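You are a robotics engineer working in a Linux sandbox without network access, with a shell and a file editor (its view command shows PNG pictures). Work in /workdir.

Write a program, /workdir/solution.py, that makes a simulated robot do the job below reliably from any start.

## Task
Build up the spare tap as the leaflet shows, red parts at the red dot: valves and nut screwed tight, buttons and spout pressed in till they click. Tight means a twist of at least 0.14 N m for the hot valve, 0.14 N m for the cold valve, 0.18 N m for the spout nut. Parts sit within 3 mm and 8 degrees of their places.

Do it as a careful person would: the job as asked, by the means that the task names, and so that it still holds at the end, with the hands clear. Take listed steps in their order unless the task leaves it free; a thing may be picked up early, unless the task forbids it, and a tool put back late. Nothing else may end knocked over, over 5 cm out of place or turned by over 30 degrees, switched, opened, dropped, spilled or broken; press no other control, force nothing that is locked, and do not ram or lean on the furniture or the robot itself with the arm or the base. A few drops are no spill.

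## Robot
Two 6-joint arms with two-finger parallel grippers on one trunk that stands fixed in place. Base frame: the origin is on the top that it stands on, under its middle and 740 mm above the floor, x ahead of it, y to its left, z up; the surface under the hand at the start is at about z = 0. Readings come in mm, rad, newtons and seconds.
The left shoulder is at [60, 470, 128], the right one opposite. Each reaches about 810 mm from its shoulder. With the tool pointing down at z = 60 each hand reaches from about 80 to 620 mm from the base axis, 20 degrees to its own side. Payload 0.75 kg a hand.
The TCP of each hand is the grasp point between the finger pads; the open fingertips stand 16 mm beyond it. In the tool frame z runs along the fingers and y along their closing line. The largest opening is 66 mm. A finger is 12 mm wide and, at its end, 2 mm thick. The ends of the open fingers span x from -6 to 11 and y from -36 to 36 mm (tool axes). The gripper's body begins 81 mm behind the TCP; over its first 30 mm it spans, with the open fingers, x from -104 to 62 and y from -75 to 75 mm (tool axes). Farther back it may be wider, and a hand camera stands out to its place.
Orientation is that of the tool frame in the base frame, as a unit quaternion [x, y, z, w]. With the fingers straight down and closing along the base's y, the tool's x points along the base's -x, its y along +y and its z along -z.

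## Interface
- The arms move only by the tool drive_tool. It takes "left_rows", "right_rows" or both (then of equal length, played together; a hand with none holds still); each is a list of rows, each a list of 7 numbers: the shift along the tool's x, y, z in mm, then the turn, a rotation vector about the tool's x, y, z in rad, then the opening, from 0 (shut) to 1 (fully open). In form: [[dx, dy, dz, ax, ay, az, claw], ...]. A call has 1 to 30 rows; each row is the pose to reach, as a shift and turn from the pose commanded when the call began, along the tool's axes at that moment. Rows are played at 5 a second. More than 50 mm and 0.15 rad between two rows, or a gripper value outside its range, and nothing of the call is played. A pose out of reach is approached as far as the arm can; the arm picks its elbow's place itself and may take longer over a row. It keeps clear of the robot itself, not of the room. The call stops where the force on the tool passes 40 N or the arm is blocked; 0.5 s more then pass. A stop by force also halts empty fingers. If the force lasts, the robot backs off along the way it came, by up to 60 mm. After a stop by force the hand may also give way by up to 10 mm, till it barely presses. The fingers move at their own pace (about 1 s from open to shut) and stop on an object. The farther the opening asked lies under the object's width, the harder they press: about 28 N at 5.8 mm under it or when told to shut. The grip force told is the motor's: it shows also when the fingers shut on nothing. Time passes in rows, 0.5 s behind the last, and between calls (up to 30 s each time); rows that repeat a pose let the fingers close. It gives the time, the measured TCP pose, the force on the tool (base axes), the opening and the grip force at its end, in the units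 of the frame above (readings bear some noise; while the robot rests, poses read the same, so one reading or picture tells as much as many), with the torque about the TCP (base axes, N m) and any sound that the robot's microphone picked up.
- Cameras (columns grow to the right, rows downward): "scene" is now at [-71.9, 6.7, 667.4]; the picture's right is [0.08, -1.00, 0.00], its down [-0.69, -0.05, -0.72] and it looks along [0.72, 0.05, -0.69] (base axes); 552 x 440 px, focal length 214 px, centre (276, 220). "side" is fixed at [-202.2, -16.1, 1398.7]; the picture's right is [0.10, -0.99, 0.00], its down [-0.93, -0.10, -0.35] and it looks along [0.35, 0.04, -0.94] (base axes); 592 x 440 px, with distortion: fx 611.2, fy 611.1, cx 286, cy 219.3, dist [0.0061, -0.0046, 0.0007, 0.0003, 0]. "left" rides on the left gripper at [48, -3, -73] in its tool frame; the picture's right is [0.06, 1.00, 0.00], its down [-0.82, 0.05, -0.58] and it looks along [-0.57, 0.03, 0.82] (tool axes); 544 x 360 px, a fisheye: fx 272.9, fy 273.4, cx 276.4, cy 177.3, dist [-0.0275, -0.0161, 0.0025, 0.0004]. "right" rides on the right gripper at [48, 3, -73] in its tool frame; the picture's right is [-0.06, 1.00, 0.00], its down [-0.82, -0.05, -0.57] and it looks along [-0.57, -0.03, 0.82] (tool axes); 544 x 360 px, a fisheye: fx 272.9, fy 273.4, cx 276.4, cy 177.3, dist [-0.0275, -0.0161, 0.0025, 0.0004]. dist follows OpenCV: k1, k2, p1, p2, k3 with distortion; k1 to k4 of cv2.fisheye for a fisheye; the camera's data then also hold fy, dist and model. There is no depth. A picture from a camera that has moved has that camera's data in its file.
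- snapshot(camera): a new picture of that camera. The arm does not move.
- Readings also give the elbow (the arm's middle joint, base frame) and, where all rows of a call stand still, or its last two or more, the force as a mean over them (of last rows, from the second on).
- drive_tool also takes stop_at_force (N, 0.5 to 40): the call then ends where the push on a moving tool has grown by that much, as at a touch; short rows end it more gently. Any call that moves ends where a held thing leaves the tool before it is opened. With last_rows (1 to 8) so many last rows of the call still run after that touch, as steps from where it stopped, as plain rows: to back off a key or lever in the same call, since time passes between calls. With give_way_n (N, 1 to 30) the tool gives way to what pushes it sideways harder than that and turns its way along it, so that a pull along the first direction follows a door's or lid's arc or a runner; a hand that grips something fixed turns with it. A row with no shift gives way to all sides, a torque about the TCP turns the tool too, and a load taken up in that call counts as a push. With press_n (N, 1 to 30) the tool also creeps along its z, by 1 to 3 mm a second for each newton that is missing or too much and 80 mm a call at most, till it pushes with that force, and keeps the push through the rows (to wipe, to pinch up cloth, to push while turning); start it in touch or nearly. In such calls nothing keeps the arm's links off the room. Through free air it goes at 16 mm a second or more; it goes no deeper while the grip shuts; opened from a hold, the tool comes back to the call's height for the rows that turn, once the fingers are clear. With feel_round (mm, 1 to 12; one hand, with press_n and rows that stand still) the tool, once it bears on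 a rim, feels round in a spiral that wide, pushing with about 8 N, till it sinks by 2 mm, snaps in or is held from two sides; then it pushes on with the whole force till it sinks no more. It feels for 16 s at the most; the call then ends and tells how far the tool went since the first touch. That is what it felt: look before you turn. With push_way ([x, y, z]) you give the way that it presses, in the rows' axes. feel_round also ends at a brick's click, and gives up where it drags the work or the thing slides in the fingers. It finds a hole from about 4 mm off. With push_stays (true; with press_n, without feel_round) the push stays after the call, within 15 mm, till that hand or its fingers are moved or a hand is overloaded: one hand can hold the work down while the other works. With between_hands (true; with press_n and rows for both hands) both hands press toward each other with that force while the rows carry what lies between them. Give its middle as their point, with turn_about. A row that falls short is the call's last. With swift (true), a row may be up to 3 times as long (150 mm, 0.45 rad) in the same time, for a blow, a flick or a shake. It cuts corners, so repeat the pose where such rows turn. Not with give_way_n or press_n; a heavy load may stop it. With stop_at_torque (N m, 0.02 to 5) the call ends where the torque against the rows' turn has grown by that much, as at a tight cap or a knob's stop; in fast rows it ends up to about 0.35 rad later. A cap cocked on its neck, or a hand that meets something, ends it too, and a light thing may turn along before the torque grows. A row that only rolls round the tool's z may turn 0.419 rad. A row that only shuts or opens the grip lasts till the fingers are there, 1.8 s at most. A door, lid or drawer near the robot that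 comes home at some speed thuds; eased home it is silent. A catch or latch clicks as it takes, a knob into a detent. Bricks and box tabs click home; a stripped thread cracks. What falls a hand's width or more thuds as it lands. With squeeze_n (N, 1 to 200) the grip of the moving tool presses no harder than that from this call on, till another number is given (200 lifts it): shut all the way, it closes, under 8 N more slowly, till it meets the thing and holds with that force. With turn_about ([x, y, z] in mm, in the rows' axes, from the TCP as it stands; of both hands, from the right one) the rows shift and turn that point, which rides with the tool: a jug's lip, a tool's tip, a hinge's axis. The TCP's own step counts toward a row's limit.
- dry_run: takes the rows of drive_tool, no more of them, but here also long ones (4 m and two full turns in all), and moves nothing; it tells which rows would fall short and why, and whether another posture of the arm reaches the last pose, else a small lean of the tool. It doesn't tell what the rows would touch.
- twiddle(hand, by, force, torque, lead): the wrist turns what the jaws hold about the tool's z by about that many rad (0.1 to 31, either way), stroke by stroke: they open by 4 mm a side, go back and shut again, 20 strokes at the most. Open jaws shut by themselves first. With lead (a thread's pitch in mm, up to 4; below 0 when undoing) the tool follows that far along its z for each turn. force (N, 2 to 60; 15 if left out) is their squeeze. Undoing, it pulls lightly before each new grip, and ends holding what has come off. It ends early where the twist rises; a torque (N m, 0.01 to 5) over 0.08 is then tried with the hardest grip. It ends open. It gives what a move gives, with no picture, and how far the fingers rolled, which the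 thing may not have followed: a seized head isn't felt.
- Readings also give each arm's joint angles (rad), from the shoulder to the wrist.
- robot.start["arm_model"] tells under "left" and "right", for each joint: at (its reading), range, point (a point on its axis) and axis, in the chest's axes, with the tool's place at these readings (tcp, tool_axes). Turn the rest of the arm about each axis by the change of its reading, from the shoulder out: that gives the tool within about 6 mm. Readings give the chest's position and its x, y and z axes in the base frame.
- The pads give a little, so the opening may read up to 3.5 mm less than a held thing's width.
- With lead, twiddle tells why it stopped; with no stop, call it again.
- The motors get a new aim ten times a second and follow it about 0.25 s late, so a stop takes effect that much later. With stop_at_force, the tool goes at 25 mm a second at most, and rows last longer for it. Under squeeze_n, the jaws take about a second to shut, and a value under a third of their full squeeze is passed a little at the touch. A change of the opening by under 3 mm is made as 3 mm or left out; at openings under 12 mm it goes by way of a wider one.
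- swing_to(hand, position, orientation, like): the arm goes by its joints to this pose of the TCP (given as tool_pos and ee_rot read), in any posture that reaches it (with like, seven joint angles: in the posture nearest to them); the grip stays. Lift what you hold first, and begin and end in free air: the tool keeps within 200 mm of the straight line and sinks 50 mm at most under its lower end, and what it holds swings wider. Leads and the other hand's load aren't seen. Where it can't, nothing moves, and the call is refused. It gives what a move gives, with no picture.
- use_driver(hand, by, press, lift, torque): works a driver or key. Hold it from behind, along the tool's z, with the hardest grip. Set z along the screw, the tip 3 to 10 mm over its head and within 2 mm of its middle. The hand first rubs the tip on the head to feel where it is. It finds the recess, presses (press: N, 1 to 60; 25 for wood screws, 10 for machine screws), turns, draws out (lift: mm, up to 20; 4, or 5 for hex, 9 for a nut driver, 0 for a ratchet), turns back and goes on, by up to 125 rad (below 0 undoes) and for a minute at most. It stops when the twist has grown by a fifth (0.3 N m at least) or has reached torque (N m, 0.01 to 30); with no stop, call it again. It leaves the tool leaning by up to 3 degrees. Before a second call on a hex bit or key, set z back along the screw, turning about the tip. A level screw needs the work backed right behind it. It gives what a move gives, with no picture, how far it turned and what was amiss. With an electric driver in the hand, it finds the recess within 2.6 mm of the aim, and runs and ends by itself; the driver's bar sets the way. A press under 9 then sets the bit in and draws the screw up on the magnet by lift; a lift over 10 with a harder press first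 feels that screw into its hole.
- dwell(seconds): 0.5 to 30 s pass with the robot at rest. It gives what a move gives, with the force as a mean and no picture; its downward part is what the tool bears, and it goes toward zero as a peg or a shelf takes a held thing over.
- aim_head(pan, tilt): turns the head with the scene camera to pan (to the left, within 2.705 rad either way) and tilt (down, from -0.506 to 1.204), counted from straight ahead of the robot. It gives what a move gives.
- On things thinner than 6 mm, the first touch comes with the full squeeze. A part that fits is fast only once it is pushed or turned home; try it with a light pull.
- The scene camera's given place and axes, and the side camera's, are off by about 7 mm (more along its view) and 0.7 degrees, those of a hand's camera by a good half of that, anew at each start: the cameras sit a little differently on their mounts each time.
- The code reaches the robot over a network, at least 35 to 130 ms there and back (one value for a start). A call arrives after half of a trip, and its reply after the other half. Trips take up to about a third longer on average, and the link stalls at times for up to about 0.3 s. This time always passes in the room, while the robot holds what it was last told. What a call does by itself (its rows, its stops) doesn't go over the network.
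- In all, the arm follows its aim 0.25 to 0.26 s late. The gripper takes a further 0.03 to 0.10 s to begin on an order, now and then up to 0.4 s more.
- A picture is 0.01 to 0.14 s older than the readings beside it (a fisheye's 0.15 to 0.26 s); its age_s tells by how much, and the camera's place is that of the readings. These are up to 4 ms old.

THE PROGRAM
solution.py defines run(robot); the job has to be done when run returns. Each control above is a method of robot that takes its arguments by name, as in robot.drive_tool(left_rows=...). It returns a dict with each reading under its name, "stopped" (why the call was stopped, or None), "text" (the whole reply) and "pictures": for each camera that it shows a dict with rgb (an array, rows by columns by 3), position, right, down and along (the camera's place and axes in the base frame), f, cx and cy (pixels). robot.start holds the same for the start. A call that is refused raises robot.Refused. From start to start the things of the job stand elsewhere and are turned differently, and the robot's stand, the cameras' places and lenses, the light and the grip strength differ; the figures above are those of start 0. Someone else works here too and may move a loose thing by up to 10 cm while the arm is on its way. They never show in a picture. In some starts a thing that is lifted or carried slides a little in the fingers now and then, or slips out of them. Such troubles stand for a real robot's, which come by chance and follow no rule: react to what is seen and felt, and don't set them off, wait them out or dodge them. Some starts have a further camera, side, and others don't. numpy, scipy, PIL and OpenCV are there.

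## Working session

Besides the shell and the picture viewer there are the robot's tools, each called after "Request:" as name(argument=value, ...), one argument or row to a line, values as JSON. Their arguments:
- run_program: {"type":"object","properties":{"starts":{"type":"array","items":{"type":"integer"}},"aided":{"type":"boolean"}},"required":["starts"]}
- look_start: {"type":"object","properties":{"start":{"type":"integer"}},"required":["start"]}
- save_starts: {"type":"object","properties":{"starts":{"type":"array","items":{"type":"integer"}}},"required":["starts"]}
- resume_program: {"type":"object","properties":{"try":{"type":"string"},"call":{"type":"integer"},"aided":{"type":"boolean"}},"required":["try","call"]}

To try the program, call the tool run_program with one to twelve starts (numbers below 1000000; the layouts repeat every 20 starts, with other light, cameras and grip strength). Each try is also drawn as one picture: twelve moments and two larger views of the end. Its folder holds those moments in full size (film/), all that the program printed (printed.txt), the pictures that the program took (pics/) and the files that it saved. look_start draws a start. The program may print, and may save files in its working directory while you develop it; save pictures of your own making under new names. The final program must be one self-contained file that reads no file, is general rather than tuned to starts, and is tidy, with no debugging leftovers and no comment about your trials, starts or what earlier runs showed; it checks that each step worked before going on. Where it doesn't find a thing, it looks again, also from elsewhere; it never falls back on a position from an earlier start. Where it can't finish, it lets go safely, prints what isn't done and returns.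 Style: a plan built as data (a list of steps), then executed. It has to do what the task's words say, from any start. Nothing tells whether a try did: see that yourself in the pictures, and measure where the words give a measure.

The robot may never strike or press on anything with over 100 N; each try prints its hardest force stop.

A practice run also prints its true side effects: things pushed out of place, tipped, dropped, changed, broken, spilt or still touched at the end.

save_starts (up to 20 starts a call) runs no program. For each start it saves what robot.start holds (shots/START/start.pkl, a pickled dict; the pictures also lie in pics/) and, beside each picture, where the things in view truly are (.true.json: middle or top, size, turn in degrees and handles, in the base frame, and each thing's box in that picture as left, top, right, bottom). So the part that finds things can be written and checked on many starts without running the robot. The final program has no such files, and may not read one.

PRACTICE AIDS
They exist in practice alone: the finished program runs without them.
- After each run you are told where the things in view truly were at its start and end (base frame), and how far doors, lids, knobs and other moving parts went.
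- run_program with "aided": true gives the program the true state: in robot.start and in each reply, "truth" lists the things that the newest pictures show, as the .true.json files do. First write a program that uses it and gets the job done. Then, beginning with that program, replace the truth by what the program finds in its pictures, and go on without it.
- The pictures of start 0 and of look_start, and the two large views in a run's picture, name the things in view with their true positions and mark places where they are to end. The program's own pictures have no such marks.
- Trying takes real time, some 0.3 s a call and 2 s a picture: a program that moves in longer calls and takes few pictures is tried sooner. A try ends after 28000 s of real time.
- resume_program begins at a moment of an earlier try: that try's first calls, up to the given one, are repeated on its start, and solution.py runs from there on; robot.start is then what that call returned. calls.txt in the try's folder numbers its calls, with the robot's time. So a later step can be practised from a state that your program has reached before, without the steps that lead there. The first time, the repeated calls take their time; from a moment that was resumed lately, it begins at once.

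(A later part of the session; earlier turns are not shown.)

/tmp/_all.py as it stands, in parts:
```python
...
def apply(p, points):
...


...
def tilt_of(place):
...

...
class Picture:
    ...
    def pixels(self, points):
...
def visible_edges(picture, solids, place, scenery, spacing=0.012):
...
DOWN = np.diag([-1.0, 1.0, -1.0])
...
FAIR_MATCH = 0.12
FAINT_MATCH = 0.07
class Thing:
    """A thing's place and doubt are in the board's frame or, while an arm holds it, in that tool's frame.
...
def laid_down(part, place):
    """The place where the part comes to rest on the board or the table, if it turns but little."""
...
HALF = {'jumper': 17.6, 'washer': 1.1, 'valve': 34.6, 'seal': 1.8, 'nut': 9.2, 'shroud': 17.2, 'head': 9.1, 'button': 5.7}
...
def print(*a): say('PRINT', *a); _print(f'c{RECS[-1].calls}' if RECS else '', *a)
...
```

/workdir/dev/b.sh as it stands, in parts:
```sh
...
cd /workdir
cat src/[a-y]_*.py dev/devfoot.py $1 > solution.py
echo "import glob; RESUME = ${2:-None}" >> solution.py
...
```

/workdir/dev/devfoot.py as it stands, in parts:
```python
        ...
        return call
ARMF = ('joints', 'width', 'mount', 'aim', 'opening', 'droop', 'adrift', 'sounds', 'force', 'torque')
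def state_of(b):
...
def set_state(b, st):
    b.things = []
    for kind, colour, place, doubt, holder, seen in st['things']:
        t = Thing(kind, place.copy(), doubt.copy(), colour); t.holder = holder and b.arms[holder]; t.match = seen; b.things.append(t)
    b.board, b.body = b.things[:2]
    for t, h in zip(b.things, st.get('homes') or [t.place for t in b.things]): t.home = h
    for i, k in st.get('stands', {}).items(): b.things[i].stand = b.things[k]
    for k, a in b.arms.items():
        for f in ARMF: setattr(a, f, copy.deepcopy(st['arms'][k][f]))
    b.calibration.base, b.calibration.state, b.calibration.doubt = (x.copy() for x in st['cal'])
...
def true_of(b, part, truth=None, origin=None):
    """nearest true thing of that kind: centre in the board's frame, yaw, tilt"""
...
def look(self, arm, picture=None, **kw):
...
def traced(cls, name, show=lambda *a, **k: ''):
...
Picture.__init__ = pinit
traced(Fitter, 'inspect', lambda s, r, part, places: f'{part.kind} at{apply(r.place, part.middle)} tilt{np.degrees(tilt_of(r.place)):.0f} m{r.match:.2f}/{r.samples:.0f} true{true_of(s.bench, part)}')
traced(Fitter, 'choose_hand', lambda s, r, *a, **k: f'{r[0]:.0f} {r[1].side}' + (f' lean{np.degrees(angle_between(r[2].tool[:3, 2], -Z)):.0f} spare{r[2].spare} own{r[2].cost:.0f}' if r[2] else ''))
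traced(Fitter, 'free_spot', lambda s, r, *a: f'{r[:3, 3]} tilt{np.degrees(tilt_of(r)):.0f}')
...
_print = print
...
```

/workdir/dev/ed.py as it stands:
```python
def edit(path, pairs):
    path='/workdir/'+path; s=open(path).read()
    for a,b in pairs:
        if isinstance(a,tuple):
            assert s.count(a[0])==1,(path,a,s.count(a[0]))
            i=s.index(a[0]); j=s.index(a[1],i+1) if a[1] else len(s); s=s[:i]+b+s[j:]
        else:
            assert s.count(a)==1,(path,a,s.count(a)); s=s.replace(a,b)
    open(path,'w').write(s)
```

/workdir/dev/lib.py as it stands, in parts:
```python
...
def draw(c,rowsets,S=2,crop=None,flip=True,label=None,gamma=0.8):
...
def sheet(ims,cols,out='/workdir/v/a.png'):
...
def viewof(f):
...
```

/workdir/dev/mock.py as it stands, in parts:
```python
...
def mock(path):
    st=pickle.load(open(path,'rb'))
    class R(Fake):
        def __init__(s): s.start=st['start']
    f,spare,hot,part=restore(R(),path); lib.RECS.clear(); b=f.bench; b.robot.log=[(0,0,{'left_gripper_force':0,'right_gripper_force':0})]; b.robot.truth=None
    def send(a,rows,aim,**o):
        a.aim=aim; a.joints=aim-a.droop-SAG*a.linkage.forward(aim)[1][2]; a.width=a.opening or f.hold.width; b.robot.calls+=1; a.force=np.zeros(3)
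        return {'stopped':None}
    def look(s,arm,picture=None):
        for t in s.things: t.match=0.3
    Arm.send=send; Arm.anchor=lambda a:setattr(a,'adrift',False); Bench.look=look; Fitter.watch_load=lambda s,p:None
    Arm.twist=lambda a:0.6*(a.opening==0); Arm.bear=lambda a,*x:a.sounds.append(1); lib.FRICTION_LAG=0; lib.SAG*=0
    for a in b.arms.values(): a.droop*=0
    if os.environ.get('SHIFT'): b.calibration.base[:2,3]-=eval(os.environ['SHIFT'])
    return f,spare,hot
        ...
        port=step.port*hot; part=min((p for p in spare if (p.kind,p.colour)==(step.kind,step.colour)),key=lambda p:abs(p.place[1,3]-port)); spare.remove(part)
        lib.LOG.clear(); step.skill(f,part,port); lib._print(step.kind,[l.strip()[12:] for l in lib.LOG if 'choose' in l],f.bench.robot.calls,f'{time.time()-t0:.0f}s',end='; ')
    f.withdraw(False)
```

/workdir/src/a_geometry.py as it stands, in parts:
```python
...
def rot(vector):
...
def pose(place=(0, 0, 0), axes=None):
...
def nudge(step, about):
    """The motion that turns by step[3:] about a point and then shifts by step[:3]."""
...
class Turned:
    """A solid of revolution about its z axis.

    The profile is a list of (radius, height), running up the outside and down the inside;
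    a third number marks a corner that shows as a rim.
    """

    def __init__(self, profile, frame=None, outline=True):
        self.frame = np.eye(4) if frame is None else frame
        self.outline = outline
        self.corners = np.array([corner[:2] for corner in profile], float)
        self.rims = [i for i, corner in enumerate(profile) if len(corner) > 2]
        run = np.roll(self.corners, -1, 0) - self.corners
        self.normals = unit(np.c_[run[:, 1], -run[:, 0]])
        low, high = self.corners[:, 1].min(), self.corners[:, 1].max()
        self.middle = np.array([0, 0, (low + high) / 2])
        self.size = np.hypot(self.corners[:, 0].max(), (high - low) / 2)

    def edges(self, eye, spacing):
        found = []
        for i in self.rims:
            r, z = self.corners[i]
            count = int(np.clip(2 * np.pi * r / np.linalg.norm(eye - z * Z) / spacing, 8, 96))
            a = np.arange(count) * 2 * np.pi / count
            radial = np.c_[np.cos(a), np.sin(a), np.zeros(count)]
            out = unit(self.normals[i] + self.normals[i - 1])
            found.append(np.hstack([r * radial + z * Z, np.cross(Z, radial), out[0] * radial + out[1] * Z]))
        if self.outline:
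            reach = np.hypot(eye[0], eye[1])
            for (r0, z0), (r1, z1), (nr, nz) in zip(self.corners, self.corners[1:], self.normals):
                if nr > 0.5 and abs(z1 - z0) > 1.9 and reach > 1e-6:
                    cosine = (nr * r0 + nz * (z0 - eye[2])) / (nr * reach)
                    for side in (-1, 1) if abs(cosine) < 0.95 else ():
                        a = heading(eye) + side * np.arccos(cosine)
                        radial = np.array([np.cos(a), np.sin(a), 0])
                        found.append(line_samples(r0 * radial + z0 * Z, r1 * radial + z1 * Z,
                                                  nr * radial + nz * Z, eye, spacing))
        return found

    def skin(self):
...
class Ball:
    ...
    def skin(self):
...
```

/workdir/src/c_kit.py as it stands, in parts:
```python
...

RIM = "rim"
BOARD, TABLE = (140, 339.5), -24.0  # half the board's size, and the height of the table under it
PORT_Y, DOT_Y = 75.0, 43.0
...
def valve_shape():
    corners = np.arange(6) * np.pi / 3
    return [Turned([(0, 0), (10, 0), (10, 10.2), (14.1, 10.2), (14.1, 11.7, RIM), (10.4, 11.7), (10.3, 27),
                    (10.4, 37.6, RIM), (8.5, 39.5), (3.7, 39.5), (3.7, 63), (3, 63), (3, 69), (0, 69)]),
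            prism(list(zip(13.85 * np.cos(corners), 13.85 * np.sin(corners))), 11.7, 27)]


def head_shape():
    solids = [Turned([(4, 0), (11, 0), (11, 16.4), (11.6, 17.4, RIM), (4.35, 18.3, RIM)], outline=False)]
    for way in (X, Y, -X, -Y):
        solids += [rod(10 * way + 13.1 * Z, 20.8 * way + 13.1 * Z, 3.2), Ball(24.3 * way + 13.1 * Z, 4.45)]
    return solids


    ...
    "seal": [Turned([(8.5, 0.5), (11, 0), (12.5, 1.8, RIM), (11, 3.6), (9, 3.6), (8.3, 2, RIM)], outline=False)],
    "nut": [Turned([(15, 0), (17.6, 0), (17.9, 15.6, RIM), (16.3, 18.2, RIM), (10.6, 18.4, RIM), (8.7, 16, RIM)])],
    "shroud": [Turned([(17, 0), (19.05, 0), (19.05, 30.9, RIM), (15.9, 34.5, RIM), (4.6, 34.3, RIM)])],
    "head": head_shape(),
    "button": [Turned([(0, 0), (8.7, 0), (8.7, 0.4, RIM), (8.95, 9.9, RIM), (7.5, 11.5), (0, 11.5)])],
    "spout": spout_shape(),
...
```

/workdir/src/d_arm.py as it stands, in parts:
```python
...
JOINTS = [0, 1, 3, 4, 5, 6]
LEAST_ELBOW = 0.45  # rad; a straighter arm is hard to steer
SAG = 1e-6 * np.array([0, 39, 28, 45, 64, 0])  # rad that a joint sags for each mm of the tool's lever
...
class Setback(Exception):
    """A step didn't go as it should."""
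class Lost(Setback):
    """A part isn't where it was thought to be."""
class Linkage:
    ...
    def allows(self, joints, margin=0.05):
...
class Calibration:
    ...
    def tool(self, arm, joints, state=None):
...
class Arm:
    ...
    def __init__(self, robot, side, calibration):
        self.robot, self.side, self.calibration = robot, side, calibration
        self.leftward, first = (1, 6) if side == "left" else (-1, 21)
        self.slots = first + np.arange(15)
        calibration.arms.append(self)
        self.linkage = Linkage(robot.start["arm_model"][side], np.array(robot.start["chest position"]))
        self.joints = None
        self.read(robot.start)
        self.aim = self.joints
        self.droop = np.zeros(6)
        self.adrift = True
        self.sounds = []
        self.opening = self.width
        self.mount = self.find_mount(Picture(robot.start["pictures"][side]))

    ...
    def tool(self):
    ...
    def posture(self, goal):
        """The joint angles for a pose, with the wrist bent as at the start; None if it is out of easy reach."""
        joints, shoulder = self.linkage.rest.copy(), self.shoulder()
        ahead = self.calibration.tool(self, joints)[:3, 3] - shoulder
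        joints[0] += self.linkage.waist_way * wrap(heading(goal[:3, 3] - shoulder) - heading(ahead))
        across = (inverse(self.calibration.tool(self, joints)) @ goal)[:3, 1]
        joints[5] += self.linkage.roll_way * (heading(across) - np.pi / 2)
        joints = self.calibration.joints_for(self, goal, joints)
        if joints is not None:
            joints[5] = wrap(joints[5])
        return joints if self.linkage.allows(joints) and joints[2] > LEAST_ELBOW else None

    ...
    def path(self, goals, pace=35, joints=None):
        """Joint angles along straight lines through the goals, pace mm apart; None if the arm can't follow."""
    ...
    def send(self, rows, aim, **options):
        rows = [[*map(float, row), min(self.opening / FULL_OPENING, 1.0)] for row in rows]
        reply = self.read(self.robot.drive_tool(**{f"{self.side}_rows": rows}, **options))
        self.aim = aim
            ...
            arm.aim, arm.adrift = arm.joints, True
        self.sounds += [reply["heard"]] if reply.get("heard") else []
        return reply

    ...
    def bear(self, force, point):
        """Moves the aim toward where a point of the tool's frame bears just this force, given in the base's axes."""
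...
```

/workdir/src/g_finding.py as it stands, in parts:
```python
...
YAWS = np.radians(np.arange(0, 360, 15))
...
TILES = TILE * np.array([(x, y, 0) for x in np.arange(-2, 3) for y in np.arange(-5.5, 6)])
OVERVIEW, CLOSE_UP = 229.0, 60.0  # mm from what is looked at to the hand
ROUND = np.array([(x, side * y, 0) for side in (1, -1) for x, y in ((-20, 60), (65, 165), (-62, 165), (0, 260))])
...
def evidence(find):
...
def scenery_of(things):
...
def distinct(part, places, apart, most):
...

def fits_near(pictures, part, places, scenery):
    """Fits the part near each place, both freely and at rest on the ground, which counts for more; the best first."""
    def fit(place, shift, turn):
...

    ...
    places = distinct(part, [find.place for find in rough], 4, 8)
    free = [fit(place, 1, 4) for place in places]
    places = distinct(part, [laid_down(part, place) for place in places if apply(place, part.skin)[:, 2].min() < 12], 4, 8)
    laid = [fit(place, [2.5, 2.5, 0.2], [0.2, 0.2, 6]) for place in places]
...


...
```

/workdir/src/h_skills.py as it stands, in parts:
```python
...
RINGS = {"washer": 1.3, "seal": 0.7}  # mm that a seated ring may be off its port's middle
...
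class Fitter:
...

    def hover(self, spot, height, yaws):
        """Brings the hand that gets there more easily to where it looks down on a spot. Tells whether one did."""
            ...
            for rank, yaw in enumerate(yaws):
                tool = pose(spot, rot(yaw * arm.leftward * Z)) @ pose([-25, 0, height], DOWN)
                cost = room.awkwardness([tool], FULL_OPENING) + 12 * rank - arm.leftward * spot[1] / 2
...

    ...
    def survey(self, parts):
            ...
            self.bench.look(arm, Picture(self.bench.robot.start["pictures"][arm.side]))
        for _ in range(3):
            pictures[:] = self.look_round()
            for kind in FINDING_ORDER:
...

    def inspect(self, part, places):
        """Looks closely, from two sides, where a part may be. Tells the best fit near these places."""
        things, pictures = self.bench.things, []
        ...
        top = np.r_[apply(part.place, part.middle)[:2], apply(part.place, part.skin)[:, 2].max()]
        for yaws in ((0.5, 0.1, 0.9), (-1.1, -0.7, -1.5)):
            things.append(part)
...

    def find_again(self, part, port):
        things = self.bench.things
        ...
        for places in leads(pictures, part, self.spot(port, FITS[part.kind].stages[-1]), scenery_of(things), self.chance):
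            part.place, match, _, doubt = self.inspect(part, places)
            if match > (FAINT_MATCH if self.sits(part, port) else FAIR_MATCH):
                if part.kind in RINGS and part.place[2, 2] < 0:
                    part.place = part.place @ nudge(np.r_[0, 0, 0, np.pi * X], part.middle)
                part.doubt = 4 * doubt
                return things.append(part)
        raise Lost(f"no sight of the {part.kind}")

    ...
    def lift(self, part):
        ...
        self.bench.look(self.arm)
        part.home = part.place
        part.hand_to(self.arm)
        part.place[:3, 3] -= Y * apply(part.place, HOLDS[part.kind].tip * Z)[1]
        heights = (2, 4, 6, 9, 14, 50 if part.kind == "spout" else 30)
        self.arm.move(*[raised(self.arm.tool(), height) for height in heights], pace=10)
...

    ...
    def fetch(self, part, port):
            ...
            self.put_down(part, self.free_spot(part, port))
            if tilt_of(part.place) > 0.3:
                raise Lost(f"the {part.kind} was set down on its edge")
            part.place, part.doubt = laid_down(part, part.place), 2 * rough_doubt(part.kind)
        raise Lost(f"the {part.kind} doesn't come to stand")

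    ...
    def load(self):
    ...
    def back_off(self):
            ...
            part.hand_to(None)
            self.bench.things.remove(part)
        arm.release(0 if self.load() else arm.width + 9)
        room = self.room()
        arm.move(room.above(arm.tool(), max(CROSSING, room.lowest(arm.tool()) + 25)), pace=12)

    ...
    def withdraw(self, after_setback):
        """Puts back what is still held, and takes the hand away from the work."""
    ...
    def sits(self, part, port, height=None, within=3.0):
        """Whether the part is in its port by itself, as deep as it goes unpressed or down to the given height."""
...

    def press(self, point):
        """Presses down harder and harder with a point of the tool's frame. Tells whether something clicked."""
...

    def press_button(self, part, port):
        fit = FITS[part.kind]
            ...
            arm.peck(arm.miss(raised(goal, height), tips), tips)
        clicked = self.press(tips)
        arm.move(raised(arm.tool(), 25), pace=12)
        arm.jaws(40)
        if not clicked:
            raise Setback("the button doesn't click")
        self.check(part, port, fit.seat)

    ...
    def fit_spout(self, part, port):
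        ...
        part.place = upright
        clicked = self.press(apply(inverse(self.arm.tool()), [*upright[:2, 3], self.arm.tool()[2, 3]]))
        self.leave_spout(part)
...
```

View /workdir/v/a.png

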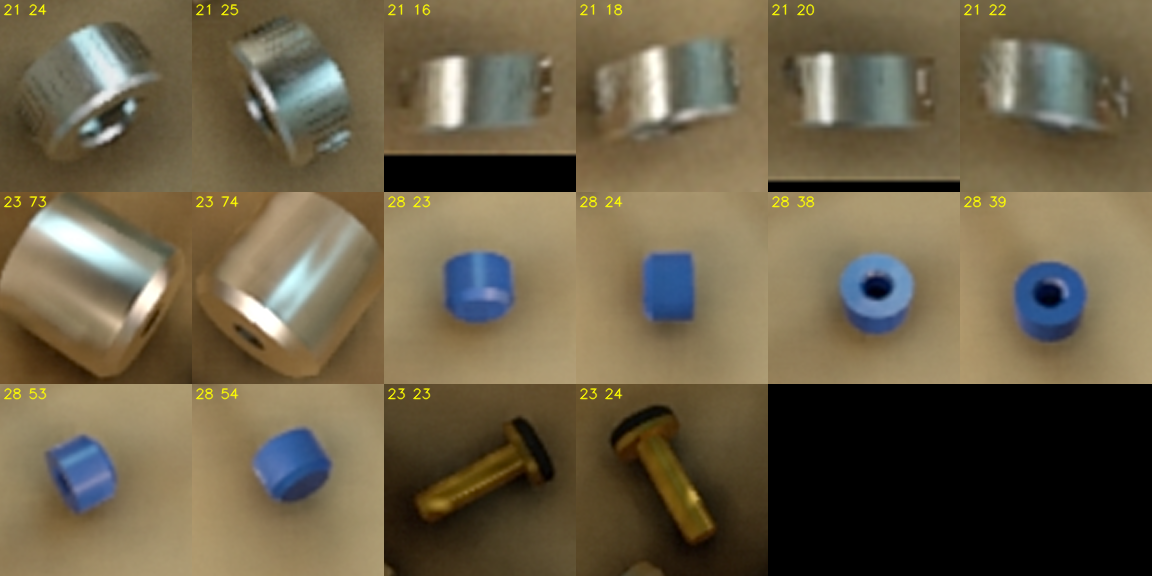

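```bash
cd /workdir/dev && export OMP_NUM_THREADS=1 OPENBLAS_NUM_THREADS=1 && python3 - <<'E'
from ed import edit
edit('src/a_geometry.py',[("    a third number marks a corner that shows as a rim.","    a third number marks a corner that shows as a rim, to an eye up to that angle above it."),
("self.rims = [i for i, corner in enumerate(profile) if len(corner) > 2]","self.rims = {i: corner[2] for i, corner in enumerate(profile) if len(corner) > 2}"),
("""        found = []
        for i in self.rims:
            r, z = self.corners[i]
""","""        found, reach = [], np.hypot(eye[0], eye[1])
        for i, steepest in self.rims.items():
            r, z = self.corners[i]
            if np.arctan2(eye[2] - z, reach) > steepest:
                continue
"""),("            reach = np.hypot(eye[0], eye[1])\n            for (r0","            for (r0")])
edit('src/c_kit.py',[('RIM = "rim"\n','RIM, FOOT = 2.0, 0.5  # a shiny foot shows no rim on the ground that it mirrors\n'),
("[(15, 0), (17.6, 0), (17.9","[(14.5, 0, FOOT), (17.6, 0, FOOT), (17.9"),("(10.6, 18.4, RIM), (8.7, 16, RIM)])]","(10.6, 18.4, RIM),\n                    (8.7, 16, RIM), (14.5, 14)])]"),
("[(17, 0), (19.05, 0), (19.05, 30.9, RIM), (15.9, 34.5, RIM), (4.6, 34.3, RIM)]","[(16, 0, FOOT), (19.05, 0, FOOT), (19.05, 30.9, RIM), (15.9, 34.5, RIM), (4.6, 34.3, RIM)]"),
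("[(0, 0), (8.7, 0), (8.7, 0.4, RIM), (8.95","[(0, 7), (3.7, 7), (3.7, 0, FOOT), (8.7, 0), (8.7, 0.4, RIM), (8.95"),("(7.5, 11.5), (0, 11.5)","(7.5, 11.5, FOOT),\n                       (0, 11.5)"),
("[(4, 0), (11, 0), (11, 16.4)","[(4, 0, FOOT), (11, 0, FOOT), (11, 16.4)"),
("Turned([(0, 0), (10, 0), (10, 10.2)","Turned([(0, 0), (10, 0, FOOT), (10, 10.2)")])
edit('src/g_finding.py',[("def fits_near(",'''def flipped(part, place):
    return place @ pose(part.skin[:, 2].max() * Z, rot(np.pi * X))


def fits_near('''),
("    free = [fit(place, 1, 4) for place in places]\n","    places = places[:3] + [flipped(part, place) for place in places[:3]] + places[3:]\n    free = [fit(place, 1, 4) for place in places]\n")])
edit('src/h_skills.py',[("part.place @ nudge(np.r_[0, 0, 0, np.pi * X], part.middle)","flipped(part, part.place)"),
("for yaws in ((0.5, 0.1, 0.9), (-1.1, -0.7, -1.5)):","for yaws in ((0.7, 0.3), (-0.3, 0), (-1.3, -0.9)):"),("from two sides, where a part","from several sides, where a part"),
("pose([-25, 0, height], DOWN)","pose(offset, DOWN)"),("def hover(self, spot, height, yaws)","def hover(self, spot, offset, yaws)")])
edit('src/g_finding.py',[("OVERVIEW, CLOSE_UP = 229.0, 60.0  # mm from","OVERVIEW, CLOSE_UP = (-25, 0, 229), (-40, 0, 60)  # from")])
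E
cat > n3.py <<'E'
from lib import *
ims=[]
for run,idx,p,kind in [('063_start21',[24,25],[-88,-21,18],'nut'),('063_start21',[39,40],[-93,-16,9],'nut'),('063_start23',[73,74],[41,-180,19],'shroud'),('063_start28',[23,24],[-91,-214,9],'button'),('063_start28',[38,39],[-93,-217,6],'button'),('063_start28',[53,54],[-87,-213,9],'button'),('063_start30',[23,24],[85,187,9],'head'),('063_start30',[58,59],[-47,-15,8],'jumper')]:
    V=[viewof(f'/workdir/runs/{run}/L{i:03d}.pkl') for i in idx]; pics=[v for _,v in V]; sc=scenery_of(V[-1][0].things); part=Thing(kind)
    P=[pose(p,rot(y*Z)@rot(t*Y))@pose(-Z*HALF[kind]) for t in (0,1.57,3.14) for y in YAWS]
    F=fits_near(pics,part,distinct(part,P,4,99),sc); G=[f for f in F if f.place[:3,2]@F[0].place[:3,2]<-0.5][0]
    print(kind,*[f'{f.place[:3,2]} m{f.match:.2f}/{f.samples:.0f} e{evidence(f):.1f}' for f in (F[0],G)])
    for c in pics:
        u=c.pixels(np.array([p],float))[0]; ims.append(draw(c,[visible_edges(c,part.solids,F[0].place,sc)],S=2,crop=[u[0]-44,u[1]-44,u[0]+44,u[1]+44],label=' '))
sheet(ims,6)
E
python3 n3.py; grep -E 'travel|PRINT' ../runs/063_start21/trace.txt | grep -B2 FAILED | cut -c1-150
```

```text
 nut [-1.  0.  0.] m0.15/449 e9.5 [ 1.  -0.1  0. ] m0.12/442 e6.8
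 nut [-0. -0.  1.] m0.34/493 e55.5 [ 0.3 -0.2 -0.9] m0.11/305 e3.5
 shroud [-1.  0. -0.] m0.29/472 e39.7 [ 1.  0. -0.] m0.18/560 e18.1
 button [-0.9  0.5  0. ] m0.28/181 e14.5 [ 0.9 -0.5  0. ] m0.27/162 e12.0
 button [ 0. -0. -1.] m0.32/168 e16.8 [0. 0. 1.] m0.32/133 e13.3
 button [-0. -1.  0.] m0.27/178 e12.6 [0.1 1.  0. ] m0.24/175 e9.9
 head [0. 0. 1.] m0.29/368 e31.6 [-0.  0. -1.] m0.19/353 e12.1
 jumper [-0.5  0.9 -0.2] m0.20/216 e8.3 [ 0.6 -0.8  0. ] m0.10/159 e1.6
    travel l c18 to[-25. 260. 229.] yaw-0 miss[-0.3  1.5 -0.9] elbow1.63
    travel l c20 to[-18.5 180.6 101.4] yaw-54 miss[-2.2  1.  -4. ] elbow2.43
PRINT valve FAILED the left arm can't reach that far
```

View /workdir/v/a.png

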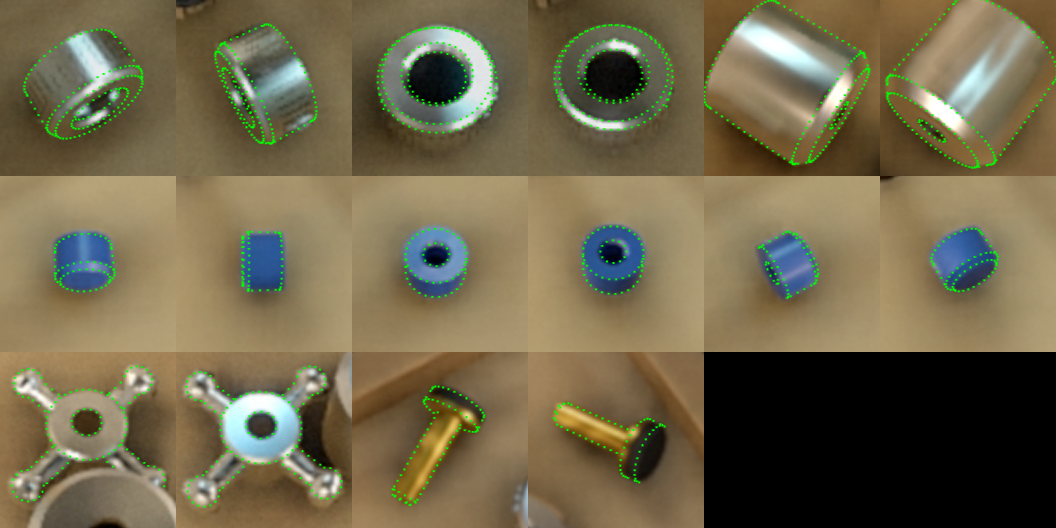

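```bash
cd /workdir && export OMP_NUM_THREADS=1 OPENBLAS_NUM_THREADS=1 && python3 - <<'E'
import pickle,glob,collections
c=collections.Counter()
for f in glob.glob('runs/0[456]*/log.pkl'):
    for n,kw,r in pickle.load(open(f,'rb')):
        if r.get('heard'): c[n,str(r['heard'])[:70]]+=1
print(c.most_common(6))
import sys; sys.path.insert(0,'dev')
from ed import edit
edit('src/d_arm.py',[("LEAST_ELBOW = 0.45  # rad; a straighter arm is hard to steer","LEAST_ELBOW, LEAST_WRIST = 0.45, 0.2  # rad; a straighter arm is hard to steer"),
("        return joints if self.linkage.allows(joints) and joints[2] > LEAST_ELBOW else None","        easy = self.linkage.allows(joints) and joints[2] > LEAST_ELBOW and abs(joints[4]) > LEAST_WRIST\n        return joints if easy else None"),
("        self.sounds = []\n","        self.clicked = False\n"),
("""        self.sounds += [reply["heard"]] if reply.get("heard") else []\n""","""        self.clicked |= "click" in str(reply.get("heard"))\n""")])
edit('src/h_skills.py',[(("    def press(self","    def press_button("),'''    def clicked(self):
        """Whether something has clicked since the last part was picked up."""
        return any(arm.clicked for arm in self.bench.arms.values())

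    def press(self, point):
        """Presses down harder and harder with a point of the tool's frame, till something clicks."""
        arm, start = self.arm, apply(self.arm.tool(), point)
        for force in np.arange(4, 36, 1.5):
            arm.bear(force * Z, point)
            if self.clicked() or np.linalg.norm(apply(arm.tool(), point) - start) > 9:
                break
        for share in (0.5, 0.1, 0):
            arm.bear(share * force * Z, point)

'''),("        clicked = self.press(tips)","        self.press(tips)"),("        clicked = self.press(apply","        self.press(apply"),
("""        if not clicked:
            raise Setback("the button""","""        if not self.clicked():
            raise Setback("the button"""),("        if not clicked:\n","        if not self.clicked():\n"),
("        part.home = part.place\n","        part.home = part.place\n        for arm in self.bench.arms.values():\n            arm.clicked = False\n"),
(("    def inspect(","    def find_again("),'''    def inspect(self, part, port, places):
        """Looks closely, from several sides, whether a part is near one of these places; if so, it is known again."""
        things, pictures = self.bench.things, []
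        part.place = places[0]
        top = np.r_[apply(part.place, part.middle)[:2], apply(part.place, part.skin)[:, 2].max()]
        for yaws in ((0.7, 0.3), (-0.3, 0), (-1.3, -0.9)):
            things.append(part)
            try:
                there = self.hover(top, CLOSE_UP, yaws)
            finally:
                things.remove(part)
            pictures += [self.bench.look(self.arm).picture] if there else []
        find = fits_near(pictures, part, places, scenery_of(things))[0]
        part.place = flipped(part, find.place) if part.kind in RINGS and find.place[2, 2] < 0 else find.place
        part.doubt = 4 * find.doubt
        if find.match > (FAINT_MATCH if self.sits(part, port) else FAIR_MATCH):
            things.append(part)
        return part in things

'''),
(("            part.place, match, _, doubt = self.inspect",'        raise Lost(f"no sight of the {part'),"""            if self.inspect(part, port, places):
                return
"""),
(("            if tilt_of(part.place) > 0.3:\n                raise Lost",'        raise Lost(f"the {part.kind} doesn\'t come to'),"""            self.bench.things.remove(part)
            if tilt_of(part.place) > 0.3 or not self.inspect(part, port, [laid_down(part, part.place)]):
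                self.find_again(part, port)
"""),("        for _ in range(3):\n            choice = usual","        for _ in range(6):\n            choice = usual")])
edit('dev/devfoot.py',[("'sounds'","'clicked'"),("copy.deepcopy(st['arms'][k][f])","copy.deepcopy(st['arms'][k].get(f, False))"),
(("traced(Fitter, 'inspect'","traced(Fitter, 'choose"),"traced(Fitter, 'inspect', lambda s, r, part, *a: f'{r} {part.kind} at{apply(part.place, Z * HALF.get(part.kind, 0))} tilt{np.degrees(tilt_of(part.place)):.0f} m{LASTF[0].match:.2f}/{LASTF[0].samples:.0f} true{true_of(s.bench, part)}')\n_fits = fits_near; LASTF = [0]\ndef fits_near(*a):\n    r = _fits(*a); LASTF[0] = r[0]; return r\n")])
edit('dev/mock.py',[("a.sounds.append(1)","setattr(a,'clicked',True)"),("lib._print(step.kind,[l.strip()[12:] for l in lib.LOG if 'choose' in l],f.bench.robot.calls,f'{time.time()-t0:.0f}s',end='; ')","lib._print(*[l.split()[1]+l.split()[2][0] for l in lib.LOG if 'choose' in l],end=' ')"),("    f.withdraw(False)","    f.withdraw(False); lib._print('ok')")])
E
cd dev; (for s in 31 28; do python3 mock.py $s 2>&1 | tail -1; done & (for sh in -50,0 50,0; do SHIFT=$sh python3 mock.py 26 2>&1 | tail -1; done); wait); cd ..; dev/b.sh dev/y1.py
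```

```text
[(('drive_tool', 'thud'), 15), (('drive_tool', 'snap'), 8)]
0l 0r 2r 2l 0l 0r 2r 0r 61r 0l 1l 7r 0r 0l 40r 77r 137r ok
0l 0r 2r 2l 0l 0r 2l 4l 66r 0l 2l 5r 0r 0l 38r 99r 137r ok
0l 0r 2r 2l 0l 0r 2r 0r 70r 1l 0l 6r 0r 0l 42r 76r 137r ok
0l 0r 2r 2l 0l 0r 7r 0r 64r 1l 1l 5r 0r 0l 40r 79r 137r ok
```

```bash
cd /workdir && grep -n "click\|heard" src/*.py && wc -l src/*.py && cat dev/b.sh && cat dev/y1.py
```

```text
src/d_arm.py:136:        self.clicked = False
src/d_arm.py:215:        self.clicked |= "click" in str(reply.get("heard"))
src/h_skills.py:280:            arm.clicked = False
src/h_skills.py:548:    def clicked(self):
src/h_skills.py:549:        """Whether something has clicked since the last part was picked up."""
src/h_skills.py:550:        return any(arm.clicked for arm in self.bench.arms.values())
src/h_skills.py:553:        """Presses down harder and harder with a point of the tool's frame, till something clicks."""
src/h_skills.py:557:            if self.clicked() or np.linalg.norm(apply(arm.tool(), point) - start) > 9:
src/h_skills.py:575:        if not self.clicked():
src/h_skills.py:576:            raise Setback("the button doesn't click")
src/h_skills.py:622:        if not self.clicked():
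src/h_skills.py:623:            raise Setback("the spout doesn't click")
   280 src/a_geometry.py
   206 src/b_picture.py
   106 src/c_kit.py
   326 src/d_arm.py
   159 src/e_bench.py
    83 src/f_room.py
   204 src/g_finding.py
   624 src/h_skills.py
    63 src/y_plan.py
  2051 total
#!/bin/bash
# usage: dev/b.sh dev/yN.py ["(run, checkpoint[, last])"]
cd /workdir
cat src/[a-y]_*.py dev/devfoot.py $1 > solution.py
echo "import glob; RESUME = ${2:-None}" >> solution.py
python3 -m py_compile solution.py
def steps(f, spare, hot, first=0, last=99, part=None):
    b = f.bench; _rec = Fitter.recover; count = [0]
    def recover(self, p, port, lost):
        count[0] += 1; checkpoint(f, f'{n}_{count[0]}', spare, hot, p); _rec(self, p, port, lost)
    Fitter.recover = recover
    for n, step in list(enumerate(PLAN))[first:last]:
        port = step.port * hot
        if part is None:
            checkpoint(f, n, spare, hot)
            part = min((p for p in spare if (p.kind, p.colour) == (step.kind, step.colour)), key=lambda p: abs(p.place[1, 3] - port)); spare.remove(part)
        else:
            def once(f, part, port, skill=step.skill, todo=[1]):
                if todo: todo.pop(); raise Lost('resumed')
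                return skill(f, part, port)
            step = step._replace(skill=once)
        say('STEP', n, step.text); FOCUS[0] = part
        carry_out(f, step, part, port); part = None
    checkpoint(f, last, spare, hot); f.withdraw(False); print('done', NL[0], 'looks')
def experiment(robot):
    if RESUME:
        f, spare, hot, part = restore(robot, glob.glob(f'/workdir/runs/{RESUME[0]}*')[0] + f'/ck_{RESUME[1]}.pkl'); FOCUS[0] = part
        return steps(f, spare, hot, int(str(RESUME[1]).split('_')[0]), *(RESUME[2:] or [99]), part=part)
    for t in robot.start.get('truth', []):
        if t['name'] == 'mixer body': ORIGIN[0] = np.array([t['centre'][0] - 37, t['centre'][1], 24.])
    f = Fitter(Rec(robot)); spare = [Thing(step.kind, colour=step.colour) for step in PLAN]
    hot = f.survey(spare); say('SURVEY', hot, [(t.kind, t.place[:3, 3]) for t in spare])
    steps(f, spare, hot, 0, LAST)
LAST = 99
```

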